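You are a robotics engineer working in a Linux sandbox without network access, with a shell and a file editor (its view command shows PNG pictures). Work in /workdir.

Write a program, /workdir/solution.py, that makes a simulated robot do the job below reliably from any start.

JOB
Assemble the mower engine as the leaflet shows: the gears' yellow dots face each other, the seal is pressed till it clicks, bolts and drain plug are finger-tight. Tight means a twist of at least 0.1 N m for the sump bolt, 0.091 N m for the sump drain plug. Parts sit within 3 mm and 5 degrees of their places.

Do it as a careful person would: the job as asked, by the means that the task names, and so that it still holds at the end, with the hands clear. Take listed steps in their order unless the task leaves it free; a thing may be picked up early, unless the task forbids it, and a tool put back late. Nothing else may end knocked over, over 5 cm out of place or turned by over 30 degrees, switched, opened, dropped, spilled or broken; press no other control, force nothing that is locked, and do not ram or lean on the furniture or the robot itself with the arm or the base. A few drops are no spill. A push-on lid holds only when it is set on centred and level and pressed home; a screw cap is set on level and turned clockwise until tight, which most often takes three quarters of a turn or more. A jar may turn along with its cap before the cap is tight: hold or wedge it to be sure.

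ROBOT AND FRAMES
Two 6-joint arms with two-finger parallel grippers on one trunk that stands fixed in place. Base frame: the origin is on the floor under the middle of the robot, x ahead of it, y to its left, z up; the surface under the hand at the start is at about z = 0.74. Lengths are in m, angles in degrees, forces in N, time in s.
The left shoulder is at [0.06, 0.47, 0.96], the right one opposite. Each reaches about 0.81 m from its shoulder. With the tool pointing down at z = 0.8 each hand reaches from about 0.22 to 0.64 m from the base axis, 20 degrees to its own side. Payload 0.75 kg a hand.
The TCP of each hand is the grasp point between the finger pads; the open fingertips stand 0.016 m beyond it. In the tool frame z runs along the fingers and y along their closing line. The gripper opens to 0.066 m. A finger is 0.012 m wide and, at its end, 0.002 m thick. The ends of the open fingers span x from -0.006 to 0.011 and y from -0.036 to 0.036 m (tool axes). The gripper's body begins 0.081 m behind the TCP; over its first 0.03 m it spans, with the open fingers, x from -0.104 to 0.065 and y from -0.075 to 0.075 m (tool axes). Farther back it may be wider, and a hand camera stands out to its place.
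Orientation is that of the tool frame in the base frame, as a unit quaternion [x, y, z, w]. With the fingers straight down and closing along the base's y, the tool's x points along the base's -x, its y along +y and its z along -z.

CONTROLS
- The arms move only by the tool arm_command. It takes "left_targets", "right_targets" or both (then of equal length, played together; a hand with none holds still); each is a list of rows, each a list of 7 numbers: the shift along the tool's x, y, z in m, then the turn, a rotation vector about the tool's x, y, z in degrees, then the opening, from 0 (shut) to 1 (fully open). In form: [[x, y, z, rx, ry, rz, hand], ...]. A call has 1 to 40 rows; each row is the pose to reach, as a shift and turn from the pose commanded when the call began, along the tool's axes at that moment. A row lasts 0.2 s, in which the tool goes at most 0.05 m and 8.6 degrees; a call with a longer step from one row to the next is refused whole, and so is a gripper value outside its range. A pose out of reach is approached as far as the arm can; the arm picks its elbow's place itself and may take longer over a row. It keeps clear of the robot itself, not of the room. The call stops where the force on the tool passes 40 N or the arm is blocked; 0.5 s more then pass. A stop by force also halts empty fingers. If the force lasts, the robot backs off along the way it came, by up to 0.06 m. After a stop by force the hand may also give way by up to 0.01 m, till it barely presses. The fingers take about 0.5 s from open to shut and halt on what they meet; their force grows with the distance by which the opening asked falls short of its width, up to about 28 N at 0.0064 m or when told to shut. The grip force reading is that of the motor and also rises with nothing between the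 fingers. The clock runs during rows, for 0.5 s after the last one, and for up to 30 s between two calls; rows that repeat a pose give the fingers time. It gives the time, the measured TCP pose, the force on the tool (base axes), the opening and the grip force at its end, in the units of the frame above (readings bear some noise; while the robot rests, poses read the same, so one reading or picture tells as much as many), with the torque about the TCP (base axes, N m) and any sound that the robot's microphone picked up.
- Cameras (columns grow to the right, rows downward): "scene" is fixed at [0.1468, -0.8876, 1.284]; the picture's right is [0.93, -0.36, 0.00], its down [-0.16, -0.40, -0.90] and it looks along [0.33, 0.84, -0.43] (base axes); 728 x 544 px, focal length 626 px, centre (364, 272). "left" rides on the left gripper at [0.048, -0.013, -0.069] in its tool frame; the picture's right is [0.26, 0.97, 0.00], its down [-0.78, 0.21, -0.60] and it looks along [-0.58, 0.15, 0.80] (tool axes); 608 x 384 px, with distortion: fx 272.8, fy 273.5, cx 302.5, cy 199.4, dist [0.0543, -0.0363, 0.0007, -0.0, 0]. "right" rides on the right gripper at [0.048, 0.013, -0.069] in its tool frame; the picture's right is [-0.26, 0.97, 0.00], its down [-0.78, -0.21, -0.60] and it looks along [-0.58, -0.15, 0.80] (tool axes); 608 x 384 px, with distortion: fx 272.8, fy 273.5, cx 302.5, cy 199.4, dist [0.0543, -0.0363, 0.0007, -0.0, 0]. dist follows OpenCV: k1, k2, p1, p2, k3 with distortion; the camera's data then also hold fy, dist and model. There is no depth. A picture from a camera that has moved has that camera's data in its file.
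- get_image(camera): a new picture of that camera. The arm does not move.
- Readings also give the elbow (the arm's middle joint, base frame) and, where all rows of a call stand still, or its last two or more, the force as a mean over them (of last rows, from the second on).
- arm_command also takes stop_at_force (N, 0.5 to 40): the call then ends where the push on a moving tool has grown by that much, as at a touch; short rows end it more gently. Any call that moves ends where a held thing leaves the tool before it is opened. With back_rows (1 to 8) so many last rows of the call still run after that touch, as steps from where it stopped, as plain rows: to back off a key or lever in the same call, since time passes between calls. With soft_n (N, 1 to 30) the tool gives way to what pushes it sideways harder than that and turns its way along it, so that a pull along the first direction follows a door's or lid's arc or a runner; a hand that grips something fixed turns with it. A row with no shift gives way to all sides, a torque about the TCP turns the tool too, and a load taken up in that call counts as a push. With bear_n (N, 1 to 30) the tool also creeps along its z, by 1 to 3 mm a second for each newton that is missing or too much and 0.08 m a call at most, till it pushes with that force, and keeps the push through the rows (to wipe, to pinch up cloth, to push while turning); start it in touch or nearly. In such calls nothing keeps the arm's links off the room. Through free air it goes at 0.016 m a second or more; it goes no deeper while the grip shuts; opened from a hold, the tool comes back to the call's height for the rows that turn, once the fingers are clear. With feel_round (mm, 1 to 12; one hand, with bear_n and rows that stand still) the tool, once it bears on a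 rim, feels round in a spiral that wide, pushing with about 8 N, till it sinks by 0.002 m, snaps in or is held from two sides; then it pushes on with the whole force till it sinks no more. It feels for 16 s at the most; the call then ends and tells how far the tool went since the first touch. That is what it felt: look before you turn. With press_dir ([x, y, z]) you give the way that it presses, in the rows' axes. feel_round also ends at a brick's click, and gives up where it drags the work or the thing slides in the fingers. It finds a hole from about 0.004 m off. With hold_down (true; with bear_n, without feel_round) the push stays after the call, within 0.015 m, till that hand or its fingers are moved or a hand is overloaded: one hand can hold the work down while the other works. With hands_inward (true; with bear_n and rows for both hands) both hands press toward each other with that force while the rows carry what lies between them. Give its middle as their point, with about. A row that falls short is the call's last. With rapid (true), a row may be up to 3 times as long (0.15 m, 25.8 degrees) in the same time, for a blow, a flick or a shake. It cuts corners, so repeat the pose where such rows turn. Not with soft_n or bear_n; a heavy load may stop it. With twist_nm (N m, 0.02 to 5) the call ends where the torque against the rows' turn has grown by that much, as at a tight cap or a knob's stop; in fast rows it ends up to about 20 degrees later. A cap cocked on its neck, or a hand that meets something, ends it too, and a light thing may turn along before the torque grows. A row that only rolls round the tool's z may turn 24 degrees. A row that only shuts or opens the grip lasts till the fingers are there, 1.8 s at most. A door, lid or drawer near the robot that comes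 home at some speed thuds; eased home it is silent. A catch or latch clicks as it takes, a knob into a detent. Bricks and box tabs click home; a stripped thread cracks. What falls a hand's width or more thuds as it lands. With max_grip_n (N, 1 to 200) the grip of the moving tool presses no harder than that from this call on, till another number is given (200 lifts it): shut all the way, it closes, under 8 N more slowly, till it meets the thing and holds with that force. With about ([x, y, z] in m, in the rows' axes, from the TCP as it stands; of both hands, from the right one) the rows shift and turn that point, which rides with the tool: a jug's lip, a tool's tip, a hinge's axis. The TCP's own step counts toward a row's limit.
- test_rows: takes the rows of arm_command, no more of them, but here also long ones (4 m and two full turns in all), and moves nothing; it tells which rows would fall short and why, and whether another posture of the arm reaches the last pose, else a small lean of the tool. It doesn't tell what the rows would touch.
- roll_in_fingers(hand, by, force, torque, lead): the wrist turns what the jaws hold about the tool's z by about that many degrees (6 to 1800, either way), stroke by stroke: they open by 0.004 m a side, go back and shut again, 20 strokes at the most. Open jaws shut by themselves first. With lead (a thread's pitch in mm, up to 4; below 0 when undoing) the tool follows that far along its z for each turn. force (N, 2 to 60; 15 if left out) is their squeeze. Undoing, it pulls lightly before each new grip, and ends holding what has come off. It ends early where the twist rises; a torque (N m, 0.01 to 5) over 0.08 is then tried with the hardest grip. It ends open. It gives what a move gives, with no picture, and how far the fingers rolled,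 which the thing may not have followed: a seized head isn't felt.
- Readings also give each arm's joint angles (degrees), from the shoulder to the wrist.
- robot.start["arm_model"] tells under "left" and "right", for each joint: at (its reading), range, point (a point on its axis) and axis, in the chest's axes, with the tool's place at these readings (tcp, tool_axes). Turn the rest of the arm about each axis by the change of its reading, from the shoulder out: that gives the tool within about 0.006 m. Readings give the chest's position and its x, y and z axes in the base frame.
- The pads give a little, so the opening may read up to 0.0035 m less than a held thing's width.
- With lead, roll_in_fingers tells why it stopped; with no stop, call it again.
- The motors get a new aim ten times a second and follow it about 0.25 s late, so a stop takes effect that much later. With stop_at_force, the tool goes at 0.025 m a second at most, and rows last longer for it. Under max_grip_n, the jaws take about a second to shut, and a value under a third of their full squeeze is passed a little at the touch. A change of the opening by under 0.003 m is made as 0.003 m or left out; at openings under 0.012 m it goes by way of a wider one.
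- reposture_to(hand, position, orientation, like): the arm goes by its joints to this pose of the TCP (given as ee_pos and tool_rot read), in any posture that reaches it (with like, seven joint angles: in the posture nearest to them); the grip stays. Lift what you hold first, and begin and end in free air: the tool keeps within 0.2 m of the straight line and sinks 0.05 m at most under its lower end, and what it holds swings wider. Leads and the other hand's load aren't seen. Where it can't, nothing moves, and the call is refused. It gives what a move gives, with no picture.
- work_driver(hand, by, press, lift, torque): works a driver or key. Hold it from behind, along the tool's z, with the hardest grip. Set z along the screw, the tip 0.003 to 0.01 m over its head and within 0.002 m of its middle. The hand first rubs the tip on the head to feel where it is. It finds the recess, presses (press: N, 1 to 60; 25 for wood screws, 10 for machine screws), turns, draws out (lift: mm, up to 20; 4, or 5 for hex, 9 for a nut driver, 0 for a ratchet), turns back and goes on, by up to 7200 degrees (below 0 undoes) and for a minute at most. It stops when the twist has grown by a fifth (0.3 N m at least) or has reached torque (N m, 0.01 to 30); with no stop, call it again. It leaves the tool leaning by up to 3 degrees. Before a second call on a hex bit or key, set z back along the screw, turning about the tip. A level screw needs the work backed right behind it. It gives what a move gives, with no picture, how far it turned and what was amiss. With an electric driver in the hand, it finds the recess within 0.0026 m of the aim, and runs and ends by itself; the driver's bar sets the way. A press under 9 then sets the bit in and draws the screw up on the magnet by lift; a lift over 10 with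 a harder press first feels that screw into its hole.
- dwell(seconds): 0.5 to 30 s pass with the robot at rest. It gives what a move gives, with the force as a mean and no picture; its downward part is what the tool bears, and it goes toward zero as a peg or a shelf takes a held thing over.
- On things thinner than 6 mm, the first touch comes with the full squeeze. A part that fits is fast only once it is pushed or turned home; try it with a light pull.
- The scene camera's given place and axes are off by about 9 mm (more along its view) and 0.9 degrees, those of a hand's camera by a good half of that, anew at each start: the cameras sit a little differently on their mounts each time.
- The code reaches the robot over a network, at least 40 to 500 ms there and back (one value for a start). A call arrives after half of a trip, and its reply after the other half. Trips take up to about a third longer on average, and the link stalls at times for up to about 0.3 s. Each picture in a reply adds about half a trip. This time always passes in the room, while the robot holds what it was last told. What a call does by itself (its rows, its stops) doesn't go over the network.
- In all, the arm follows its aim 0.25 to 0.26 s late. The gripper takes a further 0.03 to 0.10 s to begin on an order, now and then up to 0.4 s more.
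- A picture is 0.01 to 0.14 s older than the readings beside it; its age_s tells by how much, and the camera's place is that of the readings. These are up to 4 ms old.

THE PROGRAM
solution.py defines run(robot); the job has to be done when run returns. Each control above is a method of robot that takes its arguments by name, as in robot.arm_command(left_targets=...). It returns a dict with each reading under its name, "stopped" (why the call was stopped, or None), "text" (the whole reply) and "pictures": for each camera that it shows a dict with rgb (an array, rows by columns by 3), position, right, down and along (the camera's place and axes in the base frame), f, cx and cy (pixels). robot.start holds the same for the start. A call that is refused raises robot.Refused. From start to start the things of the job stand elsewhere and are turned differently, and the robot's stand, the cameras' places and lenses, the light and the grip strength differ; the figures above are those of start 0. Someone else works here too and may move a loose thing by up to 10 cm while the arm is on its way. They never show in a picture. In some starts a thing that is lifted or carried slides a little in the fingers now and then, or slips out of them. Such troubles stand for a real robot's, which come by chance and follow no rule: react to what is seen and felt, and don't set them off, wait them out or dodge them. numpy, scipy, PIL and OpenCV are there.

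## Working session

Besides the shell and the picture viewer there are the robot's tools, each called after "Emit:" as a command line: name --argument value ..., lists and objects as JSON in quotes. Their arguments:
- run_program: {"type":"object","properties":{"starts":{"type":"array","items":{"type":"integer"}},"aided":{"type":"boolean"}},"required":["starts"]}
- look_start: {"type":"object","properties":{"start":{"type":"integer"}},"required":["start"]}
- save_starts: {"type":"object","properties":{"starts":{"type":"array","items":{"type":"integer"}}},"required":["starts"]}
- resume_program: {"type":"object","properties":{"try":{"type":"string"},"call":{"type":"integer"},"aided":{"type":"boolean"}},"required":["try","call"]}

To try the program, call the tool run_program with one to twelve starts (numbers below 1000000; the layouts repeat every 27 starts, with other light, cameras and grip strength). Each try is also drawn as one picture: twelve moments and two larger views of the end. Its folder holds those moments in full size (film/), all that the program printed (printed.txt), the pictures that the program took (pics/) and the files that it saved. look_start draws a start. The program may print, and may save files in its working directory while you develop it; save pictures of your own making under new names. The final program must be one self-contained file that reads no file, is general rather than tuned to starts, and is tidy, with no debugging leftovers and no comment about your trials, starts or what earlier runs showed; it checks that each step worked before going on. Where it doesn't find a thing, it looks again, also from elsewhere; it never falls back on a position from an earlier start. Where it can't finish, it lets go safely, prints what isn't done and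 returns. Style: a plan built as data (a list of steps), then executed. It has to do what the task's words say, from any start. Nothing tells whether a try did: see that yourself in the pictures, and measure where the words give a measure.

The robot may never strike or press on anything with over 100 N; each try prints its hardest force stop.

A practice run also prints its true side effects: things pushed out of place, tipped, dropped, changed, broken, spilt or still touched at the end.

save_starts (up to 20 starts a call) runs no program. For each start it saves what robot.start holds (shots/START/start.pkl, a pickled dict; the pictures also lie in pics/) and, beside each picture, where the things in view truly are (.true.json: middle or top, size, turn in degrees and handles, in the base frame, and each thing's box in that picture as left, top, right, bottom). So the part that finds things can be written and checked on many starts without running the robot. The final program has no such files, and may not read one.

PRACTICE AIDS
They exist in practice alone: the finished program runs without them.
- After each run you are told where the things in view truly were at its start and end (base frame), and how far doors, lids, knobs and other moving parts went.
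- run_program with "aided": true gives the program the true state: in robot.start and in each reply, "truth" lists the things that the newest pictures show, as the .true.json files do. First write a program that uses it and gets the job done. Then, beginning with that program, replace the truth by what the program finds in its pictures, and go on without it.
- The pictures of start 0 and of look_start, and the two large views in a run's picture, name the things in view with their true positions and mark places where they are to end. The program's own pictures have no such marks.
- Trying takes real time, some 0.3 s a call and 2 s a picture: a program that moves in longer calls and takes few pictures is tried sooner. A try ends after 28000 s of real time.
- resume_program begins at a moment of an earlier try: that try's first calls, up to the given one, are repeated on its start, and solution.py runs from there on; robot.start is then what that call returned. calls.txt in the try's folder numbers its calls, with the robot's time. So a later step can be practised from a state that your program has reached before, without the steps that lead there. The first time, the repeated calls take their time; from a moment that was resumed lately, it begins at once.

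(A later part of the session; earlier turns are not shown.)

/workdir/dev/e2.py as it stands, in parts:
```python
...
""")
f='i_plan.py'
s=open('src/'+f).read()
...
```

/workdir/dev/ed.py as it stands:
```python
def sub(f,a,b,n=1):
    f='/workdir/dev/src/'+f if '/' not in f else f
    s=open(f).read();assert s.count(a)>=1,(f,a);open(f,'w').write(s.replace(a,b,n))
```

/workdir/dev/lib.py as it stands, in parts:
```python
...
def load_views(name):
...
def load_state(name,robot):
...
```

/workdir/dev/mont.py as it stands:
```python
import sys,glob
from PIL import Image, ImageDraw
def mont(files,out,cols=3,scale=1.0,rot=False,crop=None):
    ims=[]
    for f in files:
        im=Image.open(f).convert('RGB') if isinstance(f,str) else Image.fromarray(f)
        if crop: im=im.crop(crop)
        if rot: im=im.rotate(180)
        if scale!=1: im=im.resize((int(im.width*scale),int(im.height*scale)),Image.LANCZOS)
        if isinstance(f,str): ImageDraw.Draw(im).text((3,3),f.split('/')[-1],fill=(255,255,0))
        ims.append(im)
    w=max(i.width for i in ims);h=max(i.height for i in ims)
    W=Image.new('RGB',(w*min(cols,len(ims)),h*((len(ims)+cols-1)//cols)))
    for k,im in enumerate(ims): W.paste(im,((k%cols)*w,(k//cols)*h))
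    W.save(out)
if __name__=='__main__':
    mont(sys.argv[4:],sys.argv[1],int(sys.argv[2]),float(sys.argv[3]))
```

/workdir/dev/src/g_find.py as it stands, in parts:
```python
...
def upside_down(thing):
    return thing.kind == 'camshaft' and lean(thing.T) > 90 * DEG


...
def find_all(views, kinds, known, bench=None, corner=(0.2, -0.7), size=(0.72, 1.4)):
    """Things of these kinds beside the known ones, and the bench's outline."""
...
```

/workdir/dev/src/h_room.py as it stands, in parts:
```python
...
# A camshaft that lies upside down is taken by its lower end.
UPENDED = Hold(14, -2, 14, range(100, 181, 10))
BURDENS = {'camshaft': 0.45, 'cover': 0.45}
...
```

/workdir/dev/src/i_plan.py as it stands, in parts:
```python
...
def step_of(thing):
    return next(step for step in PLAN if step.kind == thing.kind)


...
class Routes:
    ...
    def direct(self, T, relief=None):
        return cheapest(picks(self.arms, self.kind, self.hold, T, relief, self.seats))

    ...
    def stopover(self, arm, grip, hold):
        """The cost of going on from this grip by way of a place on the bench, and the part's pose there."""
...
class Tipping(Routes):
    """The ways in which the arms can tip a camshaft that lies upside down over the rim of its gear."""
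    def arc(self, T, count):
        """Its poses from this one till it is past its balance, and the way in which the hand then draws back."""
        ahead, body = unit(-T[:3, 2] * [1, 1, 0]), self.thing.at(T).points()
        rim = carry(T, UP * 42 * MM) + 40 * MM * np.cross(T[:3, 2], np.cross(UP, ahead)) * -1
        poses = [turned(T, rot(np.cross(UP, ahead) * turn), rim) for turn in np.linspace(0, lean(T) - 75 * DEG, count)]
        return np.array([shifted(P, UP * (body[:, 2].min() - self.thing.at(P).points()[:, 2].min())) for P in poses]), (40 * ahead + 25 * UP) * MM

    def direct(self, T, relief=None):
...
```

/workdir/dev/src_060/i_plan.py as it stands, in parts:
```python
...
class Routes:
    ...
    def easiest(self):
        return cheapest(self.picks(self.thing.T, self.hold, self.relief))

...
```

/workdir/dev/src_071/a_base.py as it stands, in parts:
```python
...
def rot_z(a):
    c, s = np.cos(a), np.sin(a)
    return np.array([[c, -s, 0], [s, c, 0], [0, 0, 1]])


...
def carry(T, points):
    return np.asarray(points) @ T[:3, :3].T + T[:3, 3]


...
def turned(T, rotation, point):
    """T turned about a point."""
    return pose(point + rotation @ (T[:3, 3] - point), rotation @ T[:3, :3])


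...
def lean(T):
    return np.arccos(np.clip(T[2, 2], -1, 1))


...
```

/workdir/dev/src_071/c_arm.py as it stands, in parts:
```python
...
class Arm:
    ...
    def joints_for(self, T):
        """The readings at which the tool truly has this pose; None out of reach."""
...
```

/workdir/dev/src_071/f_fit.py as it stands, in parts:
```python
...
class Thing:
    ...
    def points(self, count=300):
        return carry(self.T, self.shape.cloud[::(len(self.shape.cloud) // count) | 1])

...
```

```bash
cd /workdir; sed -n 440,770p dev/src/j_shop.py
```

```text
            arm.glide(shifted(tool, UP * rise), speed)
            arm.settle(shifted(tool, UP * rise), start[:3, 3] + UP * rise, slack, 5)
        note('behind', gap(load.T, start) / SCALE, arm.force, view=arm.look(), things=[thing, load.thing.at(load.T)])  #dev
        arm.glide(shifted(tool, way), 0.02, free=False)
        note('raked', gap(load.T, shifted(start, way)) / SCALE, arm.force, view=arm.look(), things=[load.thing.at(load.T)])  #dev
        arm.lift(routes.rise)
        load.check(self.others(load.thing))
        thing.T = shifted(thing.T, way - unit(way) * 8 * MM)
        self.seek(thing)
        return unit(way)

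    def rake(self, thing):
        """Pushes a thing out of a corner with the tip of a bolt; says whether there was a way to."""
        bolts, last = [other for other in self.loose if other.kind == 'bolt' and other is not thing], np.zeros(3)
        for detour in DETOUR * np.arange(1, 9):
            if not bolts or not self.strokes or thing.kind in BURDENS or self.easiest(thing).cost < TIGHT:
                break
            bolt = self.load.thing if self.load else min(bolts, key=lambda bolt: self.easiest(bolt).cost)
            routes = Raking(self, bolt, thing, last)
            pick = None if self.load else routes.best_pick(detour)
            note('rake with', routes.least, 'now', self.easiest(thing).cost, *((pick.arm.hand, pick.cost, pick.hold) if pick else ()))  #dev
            if (pick.cost if pick else routes.least) > HOPELESS:
                break
            if pick:
                self.take(bolt, pick)
            if self.bring(routes, detour) is not None:
                self.strokes -= 1
                last = self.push(routes)
        if self.load:
            self.lay_aside()
        return last.any()

    def dislodge(self, thing):
        """Rakes at a thing, or else clears a neighbour away, or else the thing itself; says whether any of it could be done."""
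        if self.rake(thing):
            return True
        near = [other for other in self.loose if other.kind not in BROAD and 0 < norm(other.middle - thing.middle) < 0.12]
        for other in [*near, thing]:
            if self.easiest(other).cost < (HOPELESS if other is thing else CORNERED):
                self.shift(other)
                return True
        return False

    def make_room(self):
        """Moves those parts to free places that the hands would hardly get at once the cover is on."""
        closed, troubled = [Thing(step.kind, self.place_of(step, step.seat)) for step in PLAN if step.kind in ('cover', 'bolt')], False

        def hemmed_in(thing):
            relief = Relief(closed + [other for other in self.others(thing) if other.kind not in BROAD])
            return thing.kind not in BROAD and easy_picks(self.arms, thing, relief)[0].cost > TIGHT

        for _ in range(2 * ATTEMPTS):
            try:
                self.free_hands()
                if troubled:
                    self.take_stock()
                costs, troubled = {thing: self.easiest(thing).cost for thing in filter(hemmed_in, self.loose)}, False
                note('hemmed in', *[(t.kind, t.middle / MM, c) for t, c in costs.items()]) if costs else 0  #dev
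                if min(costs.values(), default=np.inf) < CORNERED:
                    self.shift(min(costs, key=costs.get))
                elif not any(map(self.dislodge, sorted(costs, key=costs.get))):
                    return
            except Trouble as trouble:
                troubled = self.mishap(trouble)

    def fetch(self, step):
        """Brings a part for this step over its place; returns its pose for letting go."""
        parts = [thing for thing in self.loose if thing.kind == step.kind]
        for thing in parts:
            self.uncover(thing)
            for _ in range(3):
                if upside_down(thing):
                    self.turn_over(thing)
        cost, thing = cheapest((self.easiest(thing).cost, thing) for thing in parts)
        if cost > CORNERED and step.kind not in BROAD:
            self.dislodge(thing)
        for detour in DETOUR * np.array([1, 4, 8, 100]):
            options = [Routes(self, step, thing) for thing in parts]
            pick, routes = min(((routes.best_pick(detour), routes) for routes in options), key=lambda option: option[0].cost)
            note('pick', step.kind, pick.arm.hand, pick.cost, pick.hold, float(np.arccos(-(routes.thing.T @ pick.grip)[2, 2]) / DEG))  #dev
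            if not np.isfinite(pick.cost):
                break
            self.take(routes.thing, pick)
            goal, parts = self.bring(routes, detour), [routes.thing]
            if goal is not None:
                return goal
        raise Trouble('no hand can bring the %s to its place' % step.kind)

    # ------------------------------------------------------------------------ fitting

    def mount(self, step):
        if all(thing.kind != step.kind for thing in self.loose):
            # What is nowhere on the bench may be in its place.
            self.things.append(Thing(step.kind, self.place_of(step, step.seat)))
            return self.mounted.append(self.things[-1])
        goal = self.fetch(step)
        Insertion(self, step, goal).run()
        self.mounted.append(self.load.thing)
        self.let_go(max(HOVER, clearance(step, step.release)))

    def screw(self, step, thing, proud):
        """Turns a hexagon clockwise, stroke by stroke, till the wrist twice in a row feels it tight."""
        hold, seat, tip = HOLDS[step.kind][0], self.place_of(step, step.seat), np.array([0, 0, 11 * MM])
        opening = (hold.across + 7) * MM
        arm, home = self.stand_over(carry(seat, UP * (hold.floor + 5.5) * MM), tip, opening, HOVER + proud, thing, True)
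        stroke = stroke_for(home)
        arm.glide(spun(shifted(home, UP * (proud + 14 * MM)), -stroke / 2))
        tight = 0
        for count in range(int(10 * 360 * DEG / stroke)):
            tool = spun(shifted(home, UP * max(proud - THREAD * count * stroke / (360 * DEG), 0)), -stroke / 2)
            if count == 0 or not arm.sure:
                arm.glide(tool, 0.03)
            arm.settle(tool, carry(tool, tip), slacks(1.6, 1.5, 4, 4), 3)
            before = arm.q[5]  #dev
            tight = 0 if arm.roll(stroke, 0.0, twist_nm=0.15) else tight + 1
            gripped = 0.75 * hold.width < arm.width / MM < hold.across + 1
            note('stroke', count, (arm.q[5] - before) / DEG, arm.width / MM, gap(arm.tool, tool)[:3] / MM, arm.force) if tight or not gripped or count % 8 == 0 else 0  #dev
            if tight:
                arm.grip(opening)
            else:
                arm.roll(-stroke, opening)
            if tight == 2 or not gripped:
                break
        arm.glide(shifted(home, UP * HOVER))
        if tight < 2 or not gripped:
            raise Trouble('the %s does not get tight' % step.kind)

    def touch(self, point, proud, opening, rise, thing):
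        """Sets the fingertips on a thing that is so much higher than a point; returns the arm and its pose at the point."""
        arm, tool = self.stand_over(point, TIP, opening, rise, thing, slope=thing.T[:3, 2] * [1, 1, 0] * (opening > 0))
        # Of slanting fingertips only one corner bears.
        tool = tool @ pose([-5 * MM * np.tanh(np.arccos(min(-tool[2, 2], 1)) / (3 * DEG)), 0, 0])
        arm.settle(shifted(tool, UP * rise), point + UP * rise, slacks(1, 2, 1, 3), 4)
        arm.poise(shifted(tool, UP * proud), point + UP * proud, slacks(0.7, 1.5, 1, 3), 6 * MM)
        arm.dip(arm.tool[2, 3] - tool[2, 3] - proud + 2 * MM)
        note('touched', gap(tool, arm.tool) / SCALE, arm.force)  #dev
        return arm, tool

    def press(self, step, thing, proud):
        """Presses a part home with the fingertips, its high side first."""
        top = carry(self.place_of(step, step.seat), UP * thing.shape.high[2])
        proud += np.sin(lean(thing.T)) * PRESSING[step.kind] / 2 * MM
        rise = max(HOVER, proud + 14 * MM, clearance(step, step.seat + thing.shape.high[2] / MM))
        arm, home = self.touch(top, max(proud, 0), PRESSING[step.kind] * MM, rise, thing)
        arm.shove(shifted(home, -UP * 3 * MM), 32 if step.kind == 'seal' else 26 if step.finish else 14)
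        if step.finish and arm.tool[2, 3] > home[2, 3] + 2.5 * MM:
            # A part that is cocked comes free as it is turned to and fro under the fingers.
            for turn in np.array([25, -25, 0]) * DEG:
                arm.bear(turned(shifted(home, UP * (arm.tool[2, 3] - home[2, 3])), rot(home[:3, 2] * turn), carry(arm.tool, TIP)), -UP * 12)
                note('twisted', gap(home, arm.tool) / SCALE, arm.force)  #dev
            arm.mishaps.append(home)
        note('pressed', gap(home, arm.tool) / SCALE, arm.force)  #dev
        arm.relax()
        arm.glide(shifted(home, UP * rise))

    def coax(self, step, thing, proud):
        """Slides the gasket about under a fingertip, till an eye that rests on its dowel drops over it."""
        eyes, pins = (carry(T, feet(step.kind)) for T in (thing.T, self.place_of(step, step.seat)))
        k = max((0, 1), key=lambda k: (eyes[k, 2] > pins[k, 2] + proud / 2, -norm((eyes[k] - pins[k])[:2])))
        arm, tool = self.touch(eyes[k] + unit(eyes[1 - k] - eyes[k]) * 8.5 * MM + UP * thing.shape.high[2], 0.0, 0.0, HOVER, thing)
        way = (pins[k] - eyes[k]) * [1, 1, 0] - UP * 4 * MM
        ring = [way + level(turn) * min(0.6 + turn / 5, 2.5) * MM for turn in np.arange(0, 15, 0.6)]
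        arm.follow(arm.readings([shifted(tool, by) for by in [way * t - UP * 4 * MM * (1 - t) for t in eased(8)] + ring]), free=False)
        note('coaxed', k, way / MM, gap(tool, arm.tool) / SCALE, arm.force)  #dev
        arm.glide(shifted(tool, way + UP * HOVER))

    def secure(self, step, thing):
        """Finishes a part that has been set in; says whether it is home, or has to be set in anew."""
        flush = FLUSH * (2.25 if step.kind == 'seal' else 1.75 if step.kind in (*THREADED, 'gasket') else 1.25)
        proud, remedy = self.gauge(step, thing), step.finish or REMEDIES.get(step.kind)

        def silent():
            return step.kind == 'seal' and not any(arm.clicks for arm in self.arms)

        for count in range(5 if step.kind == 'gasket' else 2):
            if remedy and (proud > flush or silent() or (step.finish and not count)):
                getattr(self, remedy)(step, thing, proud)
                proud = self.gauge(step, thing)
        seat = self.place_of(step, step.seat)
        spin = bearing((inverse(seat) @ thing.T)[:, 0])
        if proud < flush and not silent() and (abs(spin) < 3 * DEG or step.kind not in KEYED):
            thing.T = spun(seat, spin)
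            return True
        if step.finish:
            raise Trouble('the %s does not go home' % step.kind)
        return False

    # ------------------------------------------------------------------------ the job

    def free_hands(self):
        """Sets down what a hand may still hold; returns the load that it has lost."""
        if self.load:
            self.load.measure(self.others(self.load.thing))
            if self.load.arm.width > 2 * MM and not (self.load.lost and self.load.thing.kind in GENTLE):
                self.lay_aside()
        lost, self.load = self.load, None
        for arm in self.arms:
            arm.burden = 0.0
        return lost

    def mishap(self, trouble):
        """Notes where something went wrong, so that the next try goes another way."""
        note('TROUBLE', trouble)  #dev
        print('Trouble: %s.' % trouble)
        self.busy.mishaps.append(self.busy.tool)
        return True

    def carry_out(self, number, step):
        troubled = False
        if step.kind == 'gasket':
            self.make_room()
        for arm in self.arms:
            arm.clicks, arm.mishaps = 0, []
        for _ in range(ATTEMPTS):
            try:
                lost = self.free_hands()
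                if lost and norm((lost.T - self.place_of(step, 0))[:2, 3]) < 15 * MM:
                    # It may have dropped into its place.
                    lost.thing.T = lost.T
                    self.mounted.append(lost.thing)
                if len(self.mounted) == number:
                    if troubled:
                        self.take_stock()
                    self.mount(step)
                if self.secure(step, self.mounted[number]):
                    return
                note('AGAIN')  #dev
                self.mounted.pop()
                troubled = False
            except Trouble as trouble:
                troubled = self.mishap(trouble)
        raise Trouble('the %s could not be fitted' % step.kind)


class Insertion:
    """Leads the load down its axis to the pose for letting go."""

    def __init__(self, shop, step, goal):
        self.load, self.arm, self.others = shop.load, shop.load.arm, shop.others(shop.load.thing)
        self.step, self.goal, self.feet = step, goal, feet(step.kind)
        self.slack = slacks(0.5, 1.2, *((0.5, 0.25) if step.kind in BROAD else (1, 1 if step.kind in KEYED else 4)))

    def part_at(self, height):
        return shifted(self.goal, UP * (height - self.step.release) * MM)

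    def tool_at(self, height):
        return self.load.tool_for(self.part_at(height))

    @property
    def height(self):
        return (carry(self.load.T, self.feet)[:, 2].max() - self.goal[2, 3]) / MM + self.step.release

    @property
    def astray(self):
        return norm((carry(self.load.T, self.feet) - carry(self.goal, self.feet))[:, :2]).max()

    def lower(self, mouth, aside):
        """Aims at a mouth, or so much beside it, and dips the part in."""
        part = spun(shifted(self.part_at(mouth), aside), aside[0] / (60 * MM) * (mouth == DOWEL_END))
        self.arm.poise(self.load.tool_for(part), carry(part, self.feet.mean(0)), self.slack)
        note('over mouth', gap(self.load.T, part) / SCALE)  #dev
        self.arm.dip((self.height - max(mouth - 8, self.step.release - 2.5)) * MM)
        note('dipped', self.height - mouth, gap(self.load.T, self.part_at(self.height)) / SCALE, self.arm.force)  #dev

    def enters(self, mouth, attempt):
        """Tries a mouth, each time a little elsewhere; says whether the part is in it."""
        arm, step = self.arm, self.step
        if attempt:
            arm.glide(shifted(arm.tool, UP * max(mouth + 5 - self.height, 1) * MM), 0.03)
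            if step.kind in SLIM:
                self.load.check(self.others)
        if self.height > mouth + 2 or attempt:
            self.lower(mouth, level(attempt * 137.5 * DEG) * np.sqrt(max(attempt - 1, 0)) * 0.6 * MM)
        inside = max(mouth - 4, step.release + 2)
        if step.kind not in SLIM:
            arm.shove(self.tool_at(inside - 0.5), step.force)
            self.load.measure(self.others)
            return self.height < inside and self.astray < 6 * MM
        # Pushed hard against the rim, a slim part would keel over in the fingers.
        for depth, force in ((0.2 * (1 - attempt), 8), (1.5, step.force)):
            if self.height < mouth - depth:
                arm.shove(self.tool_at(inside - 0.5), min(force, step.force), 2.5 * MM)
        return self.height < inside and self.astray < 4 * MM and (step.kind != 'plug' or self.caught())

    def caught(self):
        """The plug has nothing to guide it, so it gets its first turn here; then it has to withstand a light pull."""
        arm, part = self.arm, self.part_at(self.height - 2.5)
        arm.follow(arm.readings([self.load.tool_for(spun(part, -FIRST_TURN * t)) for t in eased(10)]), free=False)
        before = self.height
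        arm.glide(shifted(arm.tool, UP * 6 * MM), 0.02, free=False)
        note('pulled', self.height - before, self.arm.force)  #dev
        return self.height < before + 2

    def run(self):
        arm, step = self.arm, self.step
        if step.kind == 'gasket':
            # It would buckle if it were pushed or pulled on its dowels in the grip.
            arm.glide(self.tool_at(step.mouths[0] + 8))
            self.load.check(self.others)
            return self.lower(step.mouths[0], np.zeros(3))
        for mouth in step.mouths:
            if not any(self.enters(mouth, attempt) or self.load.lost for attempt in range(10)):
                raise Trouble('the %s does not go in' % step.kind)
            if self.load.lost:
                return
        if self.height > step.release + 1.5 and step.kind != 'plug':
            arm.glide(self.tool_at(step.release - 3 * (step.release == step.seat)), 0.03, free=False)
            if step.release > CRANK_STEP:
                arm.settle(self.tool_at(step.release), self.goal[:3, 3], self.slack, 4)
            arm.shove(self.tool_at(step.release + 1.5), step.force)
        if step.kind == 'dowel':
            # It keeps the lean that it is left with.
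            arm.settle(self.tool_at(self.height), carry(self.tool_at(self.height), PAD), slacks(0.6, 3, 3, 5), 4)
        note('seated', self.height - step.release, gap(self.load.T, self.part_at(self.height)) / SCALE, arm.force)  #dev


def run(robot):
    shop, done = Shop(robot), 0
    try:
        shop.get_ready()
        for number, step in enumerate(PLAN):
            shop.carry_out(number, step)
            done += 1
    except (Trouble, robot.Refused) as trouble:
        print('Stopped, as %s. Not done: %s.' % (trouble, ', '.join(step.kind for step in PLAN[done:])))
    for tidy in (shop.free_hands, lambda: shop.park(shop.arms)):
        try:
            tidy()
        except (Trouble, robot.Refused) as trouble:
            print('The hands may not be clear, as %s.' % trouble)
```

```bash
cd /workdir; cat dev/src/e_shapes.py | sed -n 1,270p
```

```text
# ---------------------------------------------------------------------------- shapes

def circle(radius, at=(0, 0), count=None, phase=0.0):
    a = phase + np.linspace(0, 2 * np.pi, count or int(max(16, 4 * radius)), endpoint=False)
    return np.c_[np.cos(a), np.sin(a)] * np.reshape(radius, (-1, 1)) + at


def box(x0, x1, y0, y1):
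    return np.array([(x0, y0), (x1, y0), (x1, y1), (x0, y1)], float)


def teeth(count, pitch_radius, phase=0.0):
    a = (np.arange(count)[:, None] + phase + [-0.33, -0.11, 0.11, 0.33]).ravel() * 2 * np.pi / count
    return np.c_[np.cos(a), np.sin(a)] * (pitch_radius + np.tile([-1.7, 1.5, 1.5, -1.7], count))[:, None]


def belt(wheels, grown):
    """The outline of a belt round circles (x, y, radius), grown outward."""
    points = np.vstack([circle(r + grown, (x, y), 120) for x, y, r in wheels]).astype(np.float32)
    return cv2.convexHull(points)[:, 0].astype(float)


class Shape:
    """A solid as maps of its top and bottom, and the edges that show on it. It is drawn in millimetres."""

    CELL = 0.5

    def __init__(self, reach):
        self.reach = reach
        steps = np.arange(-reach, reach + self.CELL / 2, self.CELL)
        self.grid = np.stack(np.meshgrid(steps, steps, indexing='ij'), -1).astype(np.float32)
        self.top = np.full(self.grid.shape[:2], -1e3, np.float32)
        self.bottom = -self.top
        self.edges, self.walls = np.zeros((0, 9)), np.zeros((0, 6))

    def covered(self, outline):
        mask = np.zeros(self.top.shape, np.uint8)
        cv2.fillPoly(mask, [np.round((outline[:, ::-1] + self.reach) / self.CELL * 16).astype(np.int32)], 1, shift=4)
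        return mask > 0

    def line(self, outline, z, outward=0.0, upward=1.0):
        """An edge along a closed, anticlockwise outline."""
        sides = np.roll(outline, -1, 0) - outline
        ends = np.cumsum(norm(sides))
        count = int(np.clip(ends[-1] / 1.3, 14, 40 + ends[-1] / 3))
        way = (np.arange(count) + 0.5) * ends[-1] / count
        i = np.searchsorted(ends, way)
        along = unit(sides[i])
        points = outline[i] + sides[i] - along * (ends[i] - way)[:, None]
        one = np.ones(count)
        self.edges = np.vstack([self.edges, np.c_[points, z * one, along, 0 * one,
                                                  along[:, 1] * outward, -along[:, 0] * outward, upward * one]])
        return self

    def lathe(self, profile, at=(0, 0), shown=True):
        """A turned piece. Its profile (radius, height) runs outward along the bottom, up and back in."""
        profile = np.array(profile, float)
        radius = norm(self.grid - at)
        sides = np.roll(profile, -1, 0) - profile
        normals = unit(sides)[:, ::-1] * [1, -1]
        for (r, z), (dr, dz), normal, before in zip(profile, sides, normals, np.roll(normals, 1, 0)):
            if dr:
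                part = (radius - r) / dr
                within = (part >= 0) & (part <= 1)
                self.top[within] = np.maximum(self.top, z + part * dz)[within]
                self.bottom[within] = np.minimum(self.bottom, z + part * dz)[within]
            if shown and r and normal @ before < 0.9:
                self.line(circle(r, at, 90), z, *unit(normal + before))
            if shown and dz > 2.5 and normal[0] > 0.8:
                heights = (np.arange(int(dz / 1.3)) + 0.5) / int(dz / 1.3)
                self.walls = np.vstack([self.walls] + [(*at, r + t * dr, z + t * dz, *normal) for t in heights])
        return self

    def prism(self, outline, z0, z1, shown='top'):
        within = self.covered(outline)
        self.top[within], self.bottom[within] = np.maximum(self.top[within], z1), np.minimum(self.bottom[within], z0)
        if 'top' in shown:
            self.line(outline, z1, 0.7, 0.7)
        if 'foot' in shown:
            self.line(outline, z0, 0.9, 0.4)
        if 'corners' in shown:
            for corner, z in itertools.product(outline, np.arange(z0 + 1, z1, 1.5)):
                self.edges = np.vstack([self.edges, (*corner, z, *UP, *unit(corner - outline.mean(0)), 0)])
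        return self

    def cut(self, outline, mouth, floor=-1e3):
        within = self.covered(outline)
        self.top[within], self.edges = floor, self.edges[~within[self.cells(self.edges)]]
        return self.line(outline, mouth, -0.7, 0.7)

    def bore(self, radius, at, mouth, floor=-1e3):
        return self.cut(circle(radius, at, 90), mouth, floor)

    def done(self):
        """Drops the edges that other pieces have buried."""
        points, outward = self.edges[:, :3], self.edges[:, 6:]
        beside = points + 0.9 * np.sign(norm(outward[:, :2]))[:, None] * unit(outward * [1, 1, 0]) - 0.4 * UP
        flush = (outward[:, 2] > 0) & (outward[:, 2] < 0.75) & (np.abs(self.heights(beside)[1] - points[:, 2]) < 0.05)
        concave = self.heights(points - 0.9 * outward * [1, 1, 0])[1] > points[:, 2] + 0.4
        self.edges = self.edges[~(flush & ~concave) & ~self.holds(points + outward)]
        solid = self.top > self.bottom
        corners = np.vstack([np.c_[self.grid[solid], face[solid]] for face in (self.top, self.bottom)])
        self.low, self.high = corners.min(0) * MM, corners.max(0) * MM
        solid[1::2] = solid[:, 1::2] = False
        layers = np.linspace(1, 0, 2 if self.reach > 50 else int((self.high - self.low)[2] / (1.5 * MM)) + 2)
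        self.cloud = np.vstack([np.c_[self.grid[solid], (self.bottom + t * (self.top - self.bottom))[solid]] for t in layers]) * MM
        flat = (solid & (cv2.morphologyEx(self.top, cv2.MORPH_GRADIENT, np.ones((5, 5))) < 1.5)).nonzero()
        self.faces = np.c_[self.grid[flat], self.top[flat]][::1 + len(flat[0]) // 200] * MM
        del self.grid
        return self

    def cells(self, points):
        return tuple(np.clip((points[..., k] + self.reach) / self.CELL + 0.5, 0, len(self.top) - 1).astype(int) for k in (0, 1))

    def heights(self, points):
        cells = self.cells(points)
        return self.bottom[cells], self.top[cells]

    def holds(self, points):
        bottom, top = self.heights(points)
        return (points[..., 2] > bottom) & (points[..., 2] < top)

    def blocks(self, points, eye):
        """Which of these points the solid hides from the eye; all in metres, in its own frame."""
        way = unit(eye - points) + 1e-9
        near, far = (self.low - points) / way, (self.high - points) / way
        enter = np.maximum(np.minimum(near, far).max(1), 0)
        leave = np.minimum(np.maximum(near, far).min(1), norm(eye - points))
        hidden = leave > enter
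        if hidden.any():
            count = int(np.clip((leave - enter).max() / (1.2 * MM), 4, 60))
            steps = enter[hidden, None] + (leave - enter)[hidden, None] * (np.arange(count) + 0.5) / count
            hidden[hidden] = self.holds((points[hidden, None] + way[hidden, None] * steps[..., None]) / MM).any(1)
        return hidden

    def silhouette(self, eye):
        """The bounds of a flat shape as the eye sees them: its lower edges where its sides face that way."""
        averted = ((eye / MM - self.edges[:, :3])[:, :2] * self.edges[:, 6:8]).sum(1) < 0
        return np.c_[self.edges[:, :2], self.edges[:, 2] * averted] * MM, self.edges[:, 3:6]

    def outline(self, eye):
        """The edges and contours that the eye sees: points and directions, in metres."""
        centre, radius, z, out, up = self.walls[:, :2], *self.walls[:, 2:].T
        to_eye = eye[:2] / MM - centre
        cosine = (out * radius - up * (eye[2] / MM - z)) / (out * norm(to_eye) + 1e-9)
        edges = [self.edges]
        for side in (-1, 1):
            a = bearing(to_eye.T) + side * np.arccos(np.clip(cosine, -1, 1))
            u = np.c_[np.cos(a), np.sin(a)]
            contour = np.c_[centre + u * radius[:, None], z, -u * up[:, None], out, u * out[:, None], up]
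            edges.append(contour[np.abs(cosine) < 0.9])
        edges = np.vstack(edges)
        edges = edges[~self.blocks((edges[:, :3] + 0.6 * edges[:, 6:]) * MM, eye)]
        return edges[:, :3] * MM, edges[:, 3:6]


def tube(inner, outer, z0, z1):
    return [(inner, z0), (outer, z0), (outer, z1), (inner, z1)]


def hexagon(across_flats):
    return circle(across_flats / np.sqrt(3), count=6)


# The engine's frame stands on the bench under the crank, with x toward the cylinder.
CAM_AT, GOVERNOR_AT, PLUG_AT = (24.25, -53.3), (-37.1, -47.3), (-46.25, -19.45)
DOWELS_AT = [(6.8, 59.1), (-4.2, -99.8)]
BOLTS_AT = [(-46.1, 37.45), (60.8, -92.35), (52.85, 27.5), (-56.8, -79.15)]
WALL = [(0, 0, 55), (*CAM_AT, 49), (*GOVERNOR_AT, 32.5)]
RIM = 71.7


def flange(z0, z1, hollow, shown='top'):
    shape = Shape(168 if z0 else 112).prism(belt(WALL, 3.35), z0, z1, shown)
    for at in DOWELS_AT + BOLTS_AT:
        shape.prism(circle(9.5, at, 60), z0, z1, shown)
    return shape.cut(belt(WALL, -3.35), z1) if hollow else shape


def crankcase():
    shape = flange(16, RIM, True).prism(box(-93, 99, -127, 81), 0, 16, shown='').prism(belt(WALL, 0), 16, 20, shown='')
    shape.prism(box(57, 165, -32, 32), 0, 66, shown='').prism(box(87, 154, -44, 44), 0, 71, shown='')
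    shape.prism(belt([(-3, 0, 38), (22, 0, 18)], 0), 20, 58, shown='')
    shape.lathe([(0, 58), (15, 58), (15, 61.6), (11, 61.6), (11, 117.9), (9, 119.9), (9, 142.9), (6.9, 146), (0, 146)])
    shape.lathe(tube(7.15, 12.2, 20, 39), CAM_AT)
    shape.lathe([(0, 20), (8, 20), (8, 62.8), (3, 62.8), (3, 84.5), (2, 86.5), (0, 86.5)], GOVERNOR_AT)
    for at in DOWELS_AT + BOLTS_AT:
        shape.bore(5.2 if at in DOWELS_AT else 4.25, at, RIM, 58)
    return shape.done()


def gasket():
    shape = flange(0, 1.8, True)
    for at in DOWELS_AT + BOLTS_AT:
        shape.bore(5.6 if at in DOWELS_AT else 4.8, at, 1.8)
    return shape.done()


def cover():
    shape = flange(0, 24.7, False, 'top foot').lathe(tube(0, 10, 24.7, 32.6), CAM_AT).lathe(tube(0, 11.3, 24.7, 30.3), PLUG_AT)
    shape.lathe([(0, 24.7), (23, 24.7), (23, 40.2), (18.3, 40.2), (17.7, 34.5), (0, 34.5)])
    for at in BOLTS_AT:
        shape.bore(4.47, at, 24.7)
    return shape.bore(11.4, (0, 0), 34.5).bore(6.15, PLUG_AT, 30.3).done()


def camshaft():
    shape = Shape(43).lathe([(0, 0), (4.7, 0), (7, 3), (7, 14), (0, 14)]).lathe(tube(0, 9, 14, 37), shown=False)
    shape.lathe(tube(0, 39, 37, 47), shown=False).line(teeth(52, 39, 0.5), 47).line(teeth(52, 39, 0.5), 37, -3, -1).line(circle(3.3, (34, 0)), 47)
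    shape.lathe([(0, 47), (10, 47), (10, 49.5), (7, 49.5), (7, 73), (4.7, 76), (0, 76)])
    for at in circle(24.5, count=4, phase=np.pi / 4):
        shape.bore(4.6, at, 47, 46).line(circle(4.6, at), 37, 0, -1)
    return shape.done()


def governor():
    shape = Shape(26).lathe(tube(3.2, 22.5, 0, 8), shown=False).line(teeth(30, 22.5), 8).lathe(tube(3.2, 6.3, 8, 10.6))
    return shape.prism(box(9, 18.5, -5, 5), 8, 19).prism(box(-18.5, -9, -5, 5), 8, 19).done()


def leaflet():
    shape = Shape(215).prism(box(0, 193, -210, 210), 0, 2)
    for x in range(8, 150, 4):
        within = shape.covered(box(x - 6, x + 4, -210, 210))
        shape.top[within] = x * 1.73
    return shape.done()


def rack():
    shape = Shape(132).prism(box(-37.5, 37.5, -128, 128), 0, 16).prism(box(5.5, 37.5, -33, 128), 16, 32).bore(7.5, (0, -94.5), 16, 5)
    for y in (5, 47, 89):
        shape.bore(5.7, (-20.5, y), 16, 5)
    for y in (-16, 26, 68, 110):
        shape.bore(4.5, (20, y), 32, 5)
    return shape.done()


def stand(length, span, height, plate):
    shape = Shape(length / 2 + 5).prism(box(-plate / 2, plate / 2, -span / 2, span / 2), 0, 3, shown='')
    for y in (-span / 2, span / 2):
        shape.prism(box(-length / 2, length / 2, y - 3.5, y + 3.5), 0, height)
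    return shape.done()


def shapes():
    return {
        'leaflet': leaflet(), 'rack': rack(), 'gasket stand': stand(170, 64, 13.3, 55), 'washer stand': stand(28.5, 26, 11, 28.5),
        'crankcase': crankcase(), 'gasket': gasket(), 'cover': cover(), 'camshaft': camshaft(), 'governor gear': governor(),
        'plain camshaft': Shape(43).lathe([(0, 0), (4.7, 0), (7, 3), (7, 14), (0, 14)]).lathe(tube(0, 9, 14, 37), shown=False)
                                   .lathe(tube(0, 39.5, 37, 47)).lathe([(0, 47), (7, 47), (7, 73), (4.7, 76), (0, 76)]).done(),
        'timing gear': Shape(23).lathe(tube(11.2, 19.5, 0, 14), shown=False).line(teeth(26, 19.5), 14)
                                .bore(11.2, (0, 0), 14).line(circle(2.7, (16.6, 0)), 14).done(),
        'sleeve': Shape(8).lathe([(3.2, 0), (5.9, 0), (6.05, 17), (0, 17), (0, 14), (3.2, 14)]).done(),
        'washer': Shape(19).lathe(tube(11.4, 17.85, 0, 1.8), shown=False).line(circle(11.4), 1.8).line(circle(17.85), 1.8).done(),
        'bearing': Shape(23).lathe(tube(11.15, 22, 0, 12)).line(circle(14.2), 12).line(circle(19.05), 12).done(),
        'dowel': Shape(7).lathe([(0, 0), (3.9, 0), (5, 1.5), (5, 18.5), (3.9, 20), (0, 20)]).done(),
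        'seal': Shape(19).lathe([(11.3, 0), (17, 0), (17.9, 1), (17.9, 7.5), (17.5, 8), (12.5, 8), (11.3, 5)]).line(circle(14.25), 8).line(circle(16.25), 8).done(),
        'pulley': Shape(29).lathe([(9.15, 0), (27, 0), (27, 2), (20, 11), (27, 18.5), (27, 20), (14, 20), (14, 22.9), (9.15, 22.9)]).done(),
        'plug': Shape(12).lathe([(0, 0), (4.5, 0), (6, 3), (6, 8.6), (10.3, 8.6), (10.3, 10.2), (0, 10.2)])
                         .prism(hexagon(16), 10.2, 19.8, shown='top corners foot').done(),
        'bolt': Shape(11).lathe([(0, 0), (2.7, 0), (4.05, 3), (4.05, 16.8), (3.75, 16.9), (3.75, 37.9), (8.5, 37.9), (8.5, 39.3), (0, 39.3)])
                         .prism(hexagon(13), 39.3, 49, shown='top corners').done(),
    }


SHAPES = shapes()
```

```bash
cd /workdir; cat dev/lib.py dev/sol.sh dev/build.py; cat dev/t_cam.py; ls dev/*.py | wc -l; ls runs/071_start532048 | head -30
```

```text
"""dev loader: execs the src parts into this module"""
import glob as _g, os as _os, sys, pickle, time
for _f in sorted(_g.glob('/workdir/dev/src/*.py')):
    exec(compile(open(_f).read(), _f, 'exec'))
np.set_printoptions(precision=2, suppress=True, linewidth=220)
sys.path.insert(0, '/workdir/dev')
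from mont import mont
class FakeRobot:
    def __init__(s, start): s.start = start
def dump_views(views, arms, name, **more):
    out = []
    for v in views:
        d = dict(v.__dict__); d['arm'] = v.arm.hand; out.append({k: x for k, x in d.items() if not k.startswith('_')})
    pickle.dump(dict(views=out, arms={a.hand: dict(errors=a.errors, mount=a.mount, **({'tips': a.tips, 'wood': a.wood})) for a in arms}, **more), open(name, 'wb'))
def load_views(name):
    D = pickle.load(open(name, 'rb'))
    R = FakeRobot(pickle.load(open('/workdir/shots/0/start.pkl', 'rb')))
    A = {h: Arm(R, h) for h in ('left', 'right')}
    for h, a in A.items(): a.__dict__.update(D['arms'][h])
    V = []
    for d in D['views']:
        v = View.__new__(View); v.__dict__.update(d); v.arm = A[d['arm']]; V.append(v)
    for a in A.values():
        if a.wood is None and any(v.arm is a for v in V): a.wood = wood_colour([v for v in V if v.arm is a])
    return A, V, D
def overlay(v, things, p, half, n=300, gamma=.7, others=()):
    """crop around p with the things' visible edges drawn"""
    uv0=v.project(np.array(p,float));r=half/((p-v.eye)@v.T[:3,2])*v.focal[0];k=n/(2*r)
    M=np.array([[k,0,n/2-k*uv0[0]],[0,k,n/2-k*uv0[1]]]);im=cv2.warpAffine(v.rgb,M,(n,n),flags=cv2.INTER_CUBIC)
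    im=(255*(im/255)**gamma).astype(np.uint8)
    for t in things:
        s=Sighting(t,v,[o for o in list(things)+list(others) if o is not t],0)
        for u in v.project(carry(t.T,s.points))@M[:,:2].T+M[:,2]:
            if abs(u).max()<5000: cv2.circle(im,tuple(int(x) for x in np.round(u*8)),6,(255,0,255),-1,cv2.LINE_AA,3)
    return im

NAMES={'timing gear':'timing gear','camshaft':'camshaft','governor gear':'governor gear','governor sleeve':'sleeve','thrust washer':'washer','ball bearing':'bearing','dowel pin':'dowel','sump gasket':'gasket','sump cover':'cover','drive pulley':'pulley','oil seal':'seal','sump drain plug':'plug','sump bolt':'bolt'}
def all_truth(n):
    import json
    out=[]
    for f in _g.glob('/workdir/shots/%d/pics/*.true.json'%(n%27)):
        t=json.load(open(f))
        for e in (t if isinstance(t,list) else t['things']):
            if e['name'] in NAMES and not any(o['name']==e['name'] and norm(np.subtract(o['centre'],e['centre']))<.004 for o in out): out.append(e)
    return out

def report(kind,count,F): pass
def load_shop(n,robot=None):
    A,V,D=load_views(f'/workdir/data/s{n}.pkl');K,bench=pickle.load(open(f'/workdir/data/k{n}.pkl','rb'))
    S=Shop(robot or A['left'].robot)
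    for a in S.arms: a.__dict__.update(D['arms'][a.hand]); a.wood=A[a.hand].wood
    S.things=[facing_robot(Thing(*k)) if k[0]=='leaflet' else Thing(*k) for k in K if not(n==2 and k[0]=='gasket stand')];S.bench=bench;S.views=V
    for v in V: v.arm=[a for a in S.arms if a.hand==v.arm.hand][0]
    return S
SCALE=np.repeat([MM,DEG],3)
LOG=dict(calls=0,t=0,n=0,robot=None)
def fmt(a):
    if isinstance(a,(float,np.floating)): return '%.2f'%a
    if isinstance(a,np.ndarray): return '['+' '.join('%.1f'%x for x in a.ravel())+']'
    if isinstance(a,Hold): return 'H(%g,%g,%g)'%(a.floor,a.roll,a.askew)
    if isinstance(a,tuple): return '('+' '.join(map(fmt,a))+')'
    return str(a)
def note(*a,view=None,things=()):
    tag=''
    if view is not None:
        LOG['n']+=1;tag=' #%d'%LOG['n'];_os.makedirs('v',exist_ok=True)
        d={k:x for k,x in view.__dict__.items() if k not in('hidden',)};d['arm']=view.arm.hand;d['wood']=view.arm.wood
        pickle.dump((d,[(t.kind,t.T) for t in things],a[0]),open('v/%d.pkl'%LOG['n'],'wb'))
    open('log.txt','a').write('%4d %5.0f '%(LOG['calls'],LOG['t'])+' '.join(map(fmt,a))+tag+'\n')
class Spy:
    """counts calls, logs stops and sounds"""
    def __init__(s,robot): s.r=robot;s.start=robot.start;s.Refused=robot.Refused;LOG['robot']=s;s.truth=None
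    def __getattr__(s,name):
        def call(**k):
            if LOG['calls']>LOG.get('cap',2300): note('CAPPED');raise SystemError('capped')
            try: r=getattr(s.r,name)(**k)
            except s.Refused as e: note('REFUSED',name,str(e)[:200]);raise
            LOG['calls']+=1;LOG['t']=r.get('t',LOG['t']);s.truth=r.get('truth') or s.truth
            for key in r:
                if (key=='stopped' or key not in s.start and 'mean' not in key and key!='truth') and r[key] and 'torque grew' not in str(r[key]) and 'allow a turn' not in key and 'stopped in' not in key and 'so far' not in key: note(key.upper(),r[key])
            open('texts.txt','a').write('--- %d %s\n%s\n'%(LOG['calls'],name,r['text'] if name!='get_image' else ''))
            return r
        return call
class _A: pass
def load_note(run,n):
    d,th,tag=pickle.load(open(_g.glob('/workdir/runs/%s/v/%d.pkl'%(run,n))[0],'rb'));v=View.__new__(View);v.__dict__.update(d);v.arm=_A();v.arm.wood=d['wood'];v.arm.hand=d['arm']
    v.hide([carry(v.tool,c) for c in finger_corners(v.width)]);return v,[Thing(*t) for t in th],tag
def start_number(): return int(_os.getcwd().split('start')[-1])
def save_state(S,name):
    keys=('errors','tips','wood','mount','aim','sure','opening','leads','q','width')
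    pickle.dump(dict(arms=[{k:getattr(a,k) for k in keys} for a in S.arms],things=[(t.kind,t.T,S.mounted.index(t)+1 if t in S.mounted else 0) for t in S.things],bench=S.bench,calls=LOG['calls'],surveys=S.surveys),open(name,'wb'))
def load_state(name,robot):
    D=pickle.load(open(name,'rb'));S=Shop(FakeRobot(pickle.load(open('/workdir/shots/0/start.pkl','rb'))));S.robot=robot;S.bench=D['bench'];LOG['calls']=D['calls'];S.surveys=D.get('surveys',1)
    for a,d in zip(S.arms,D['arms']): a.__dict__.update(d);a.robot=robot
    S.busy=None
    n=start_number() if 'start' in _os.getcwd() else int(name.split('start')[1].split('/')[0])
    S.views=load_views('/workdir/data/s%d.pkl'%n if _os.path.exists('/workdir/data/s%d.pkl'%n) else _os.path.dirname(name)+'/survey1.pkl')[1]
    for v in S.views: v.arm=[a for a in S.arms if a.hand==v.arm.hand][0]
    for k,T,m in sorted(D['things'],key=lambda e:e[2]):
        S.things.append(Thing(k,T))
        if m: S.mounted.append(S.things[-1])
    return S
def keep(S,views):
    dump_views(views,S.arms,'survey%d.pkl'%S.surveys)
    pickle.dump(([(k.kind,k.T,k.score) for k in S.things],S.bench),open('known%d.pkl'%S.surveys,'wb'))
T0=time.time()
def true_note(S,i):
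    p=S.mounted[-1].middle;E=[e for e in LOG['robot'].truth or [] if NAMES.get(e['name'])==PLAN[i].kind and norm(np.subtract(e['centre'],p))<.03]
    for e in E: note('true',PLAN[i].kind,'z %.1f'%(e['centre'][2]/MM-p[2]/MM),'yaw',e['yaw'],'tilt',e['tilt'],'engine %.1f'%(bearing(S.place_of(PLAN[0],0)[:,0])/DEG))
def drive(robot,state=None,steps=range(17)):
    """dev driver: from a saved state (resume), the saved survey of this start, or a new survey"""
    import traceback
    n=start_number();fails=0
    if state: S=load_state('/workdir/runs/%s.pkl'%state,Spy(robot))
    elif _os.path.exists('/workdir/data/k%d.pkl'%n):
        S=load_shop(n,Spy(robot));S.surveys=1
        for a in S.arms: a.resume(); a.follow(a.paced(np.linspace(a.q,station(a,*PARK),20),1.)+[station(a,*PARK)])
    else:
        S=Shop(Spy(robot));S.get_ready();note('ready',len(S.things),*[(t.kind,t.score) for t in S.things if t.score<.85])
    for i in steps:
        note('=====',i,PLAN[i].kind,'real %d cpu %d'%(time.time()-T0,time.process_time()));save_state(S,'s%d.pkl'%i)
        try: S.carry_out(len(S.mounted),PLAN[i]);true_note(S,i)
        except Exception as e:
            note('FAIL',e if isinstance(e,Trouble) else traceback.format_exc()[-700:]);print('failed',i,PLAN[i].kind,e);fails+=1
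            if fails>2 or i==9 or isinstance(e,SystemError): return S
            try: S.free_hands()
            except Trouble: return S
    note('===== end');save_state(S,'s%d.pkl'%(i+1));S.park(S.arms);return S
def trace(a):
    open('trace.txt','a').write(' '.join('%.5f'%x for x in np.r_[LOG['calls'],a.side,a.q,a.aim,a.force,a.reply[a.hand+'_wrist_torque'],a.burden])+'\n')
def begin(robot):
    S=load_shop(start_number(),Spy(robot));S.surveys=1
    for a in S.arms: a.resume(); a.follow(a.paced(np.linspace(a.q,station(a,*PARK),20),1.)+[station(a,*PARK)])
    return S
def room_test(robot):
    import traceback
    S=begin(robot);note('===== 0 room');LOG["cap"]=480
    try: S.make_room();S.free_hands()
    except Exception as e: note('FAIL',traceback.format_exc()[-700:]);return
    note('===== end',*[(t.kind,t.middle/MM,S.easiest(t).cost) for t in S.loose if t.kind not in BROAD and S.easiest(t).cost>6]);S.park(S.arms)
#!/bin/bash
# sol.sh 'python body of run'
cat > /workdir/solution.py <<X
import sys; sys.path.insert(0,'/workdir/dev')
import os; os.environ['OMP_NUM_THREADS']=os.environ['OPENBLAS_NUM_THREADS']='1'
from lib import *
def run(robot):
    $1
X
"""concatenates src/*.py into /workdir/solution.py without the dev lines"""
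import glob,re,py_compile
text=''.join(open(f).read() for f in sorted(glob.glob('/workdir/dev/src/*.py')))
lines=[l for l in text.split('\n') if not l.rstrip().endswith('#dev')]
open('/workdir/solution.py','w').write('\n'.join(lines))
py_compile.compile('/workdir/solution.py',cfile='/tmp/sol.pyc',doraise=True)
print(len(lines),'lines; longest',max(map(len,lines)))
from lib import *
import lib
def report(kind,count,F): print([('%.2f'%f.score,fmt(f.middle/MM),'l%.0f'%(lean(f.T)/DEG),'z%.1f'%((f.points(3000)[:,2].min()-BENCH)/MM),np.round(f.parts,2)) for f in F[:3]])
lib.report=report
ims=[]
for a in sys.argv[1:]:
    run,n=a.split('/')
    A,V,D=load_views('/workdir/runs/%s/survey%s.pkl'%(run,n));K,bench=pickle.load(open('/workdir/runs/%s/known%s.pkl'%(run,n),'rb'));K=[Thing(*k) for k in K if k[0]!='camshaft']
    t0=time.time();F,_=find_all(V,['camshaft'],K,bench);print(a,'t%.0f'%(time.time()-t0))
    if F: ims+=[overlay(s.view,F,F[0].middle,.06,300) for s in sightings(F[0],V,K)[:4]]
mont(ims,'/workdir/v/a.png',4)
85
calls.txt
film
film.png
known1.pkl
known2.pkl
known3.pkl
known4.pkl
known5.pkl
known6.pkl
log.txt
pics
printed.txt
s0.pkl
s1.pkl
s10.pkl
s11.pkl
s12.pkl
s13.pkl
s14.pkl
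s15.pkl
s16.pkl
s17.pkl
s2.pkl
s3.pkl
s4.pkl
s5.pkl
s6.pkl
s7.pkl
s8.pkl
s9.pkl
```

```bash
cd /workdir/dev; export OMP_NUM_THREADS=1; python - <<'E'
from ed import sub
sub('i_plan.py',"rim = carry(T, UP * 42 * MM) + 40 * MM * np.cross(T[:3, 2], np.cross(UP, ahead)) * -1","rim = carry(T, UP * 42 * MM) + 40 * MM * np.cross(T[:3, 2], np.cross(UP, ahead))")
sub('i_plan.py',"UPENDED = Hold(14, -2, 14, range(100, 181, 10))","UPENDED = Hold(14, 0, 14, range(100, 181, 10))")
E
cat > t_tip.py <<'E'
from lib import *
run='071_start532048'
S=load_state('/workdir/runs/%s/s1.pkl'%run,None)
A,V,D=load_views('/workdir/runs/%s/survey2.pkl'%run)
S.things=[t for t in S.things if t.kind!='camshaft']
F,_=find_all(V,['camshaft'],S.things,S.bench);c=F[0];S.things.append(c)
print(c.middle/MM,lean(c.T)/DEG,c.score,upside_down(c))
t0=time.time();R=Tipping(S,step_of(c),c)
P,back=R.arc(c.T,6)
for T in P:
    p=c.at(T).points(3000);k=p[:,2].argmin();print('lean %.0f'%(lean(T)/DEG),'foot',T[:3,3]/MM,'lowest',p[k]/MM)
p=R.direct(c.T,R.relief);print('direct',p.cost,p.arm and p.arm.hand,time.time()-t0)
if p.arm:
    for T in P: print('slant %.0f'%(np.arccos(-(T@p.grip)[2,2])/DEG),p.arm.joints_for(T@p.grip)/DEG)
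    print(p.grip, carry(p.grip,PAD)/MM)
e=S.easiest(c);print('easiest',e.cost,e.arm.hand,carry(e.grip,PAD)/MM)
print(R.stopover(e.arm,e.grip,e.hold),time.time()-t0)
# other headings
for h in range(0,360,30):
    c2=c.at(turned(c.T,rot_z(h*DEG),c.middle));S.things[-1]=c2
    R=Tipping(S,step_of(c2),c2);e=S.easiest(c2)
    print(h,'%.1f'%R.direct(c2.T,R.relief).cost,'easiest %.1f'%e.cost,'via %.1f'%R.stopover(e.arm,e.grip,e.hold)[0])
E
python t_tip.py; W=150 ./lg.sh 071_start532048 100 200 'haul\|bear \|stroke' | cut -c1-200 | head -30
```

```text
[ 717.27 -330.45  772.5 ] 139.7777613523142 0.7252275133995568 True
lean 140 foot [ 736.54 -345.64  801.51] lowest [ 736.42 -345.28  741.  ]
lean 127 foot [ 746.8  -353.73  799.81] lowest [ 736.03 -344.97  740.91]
lean 114 foot [ 756.68 -361.52  795.13] lowest [ 735.82 -344.8   740.84]
lean 101 foot [ 765.67 -368.6   787.72] lowest [ 735.78 -344.77  740.81]
lean 88 foot [ 773.31 -374.63  778.39] lowest [ 735.93 -344.89  741.24]
lean 75 foot [ 779.21 -379.28  768.41] lowest [ 743.95 -348.46  741.34]
direct inf left 0.197861909866333Traceback (most recent call last):
  File "<stdin>", line 3, in <module>
  File "/workdir/dev/ed.py", line 3, in sub
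    s=open(f).read();assert s.count(a)>=1,(f,a);open(f,'w').write(s.replace(a,b,n))
                            ^^^^^^^^^^^^^
AssertionError: ('/workdir/dev/src/i_plan.py', 'UPENDED = Hold(14, -2, 14, range(100, 181, 10))')
Traceback (most recent call last):
  File "/workdir/dev/t_tip.py", line 14, in <module>
    for T in P: print('slant %.0f'%(np.arccos(-(T@p.grip)[2,2])/DEG),p.arm.joints_for(T@p.grip)/DEG)
                                                                     ~~~~~~~~~~~~~~~~~~~~~~~~~~^~~~
TypeError: unsupported operand type(s) for /: 'NoneType' and 'float'
```

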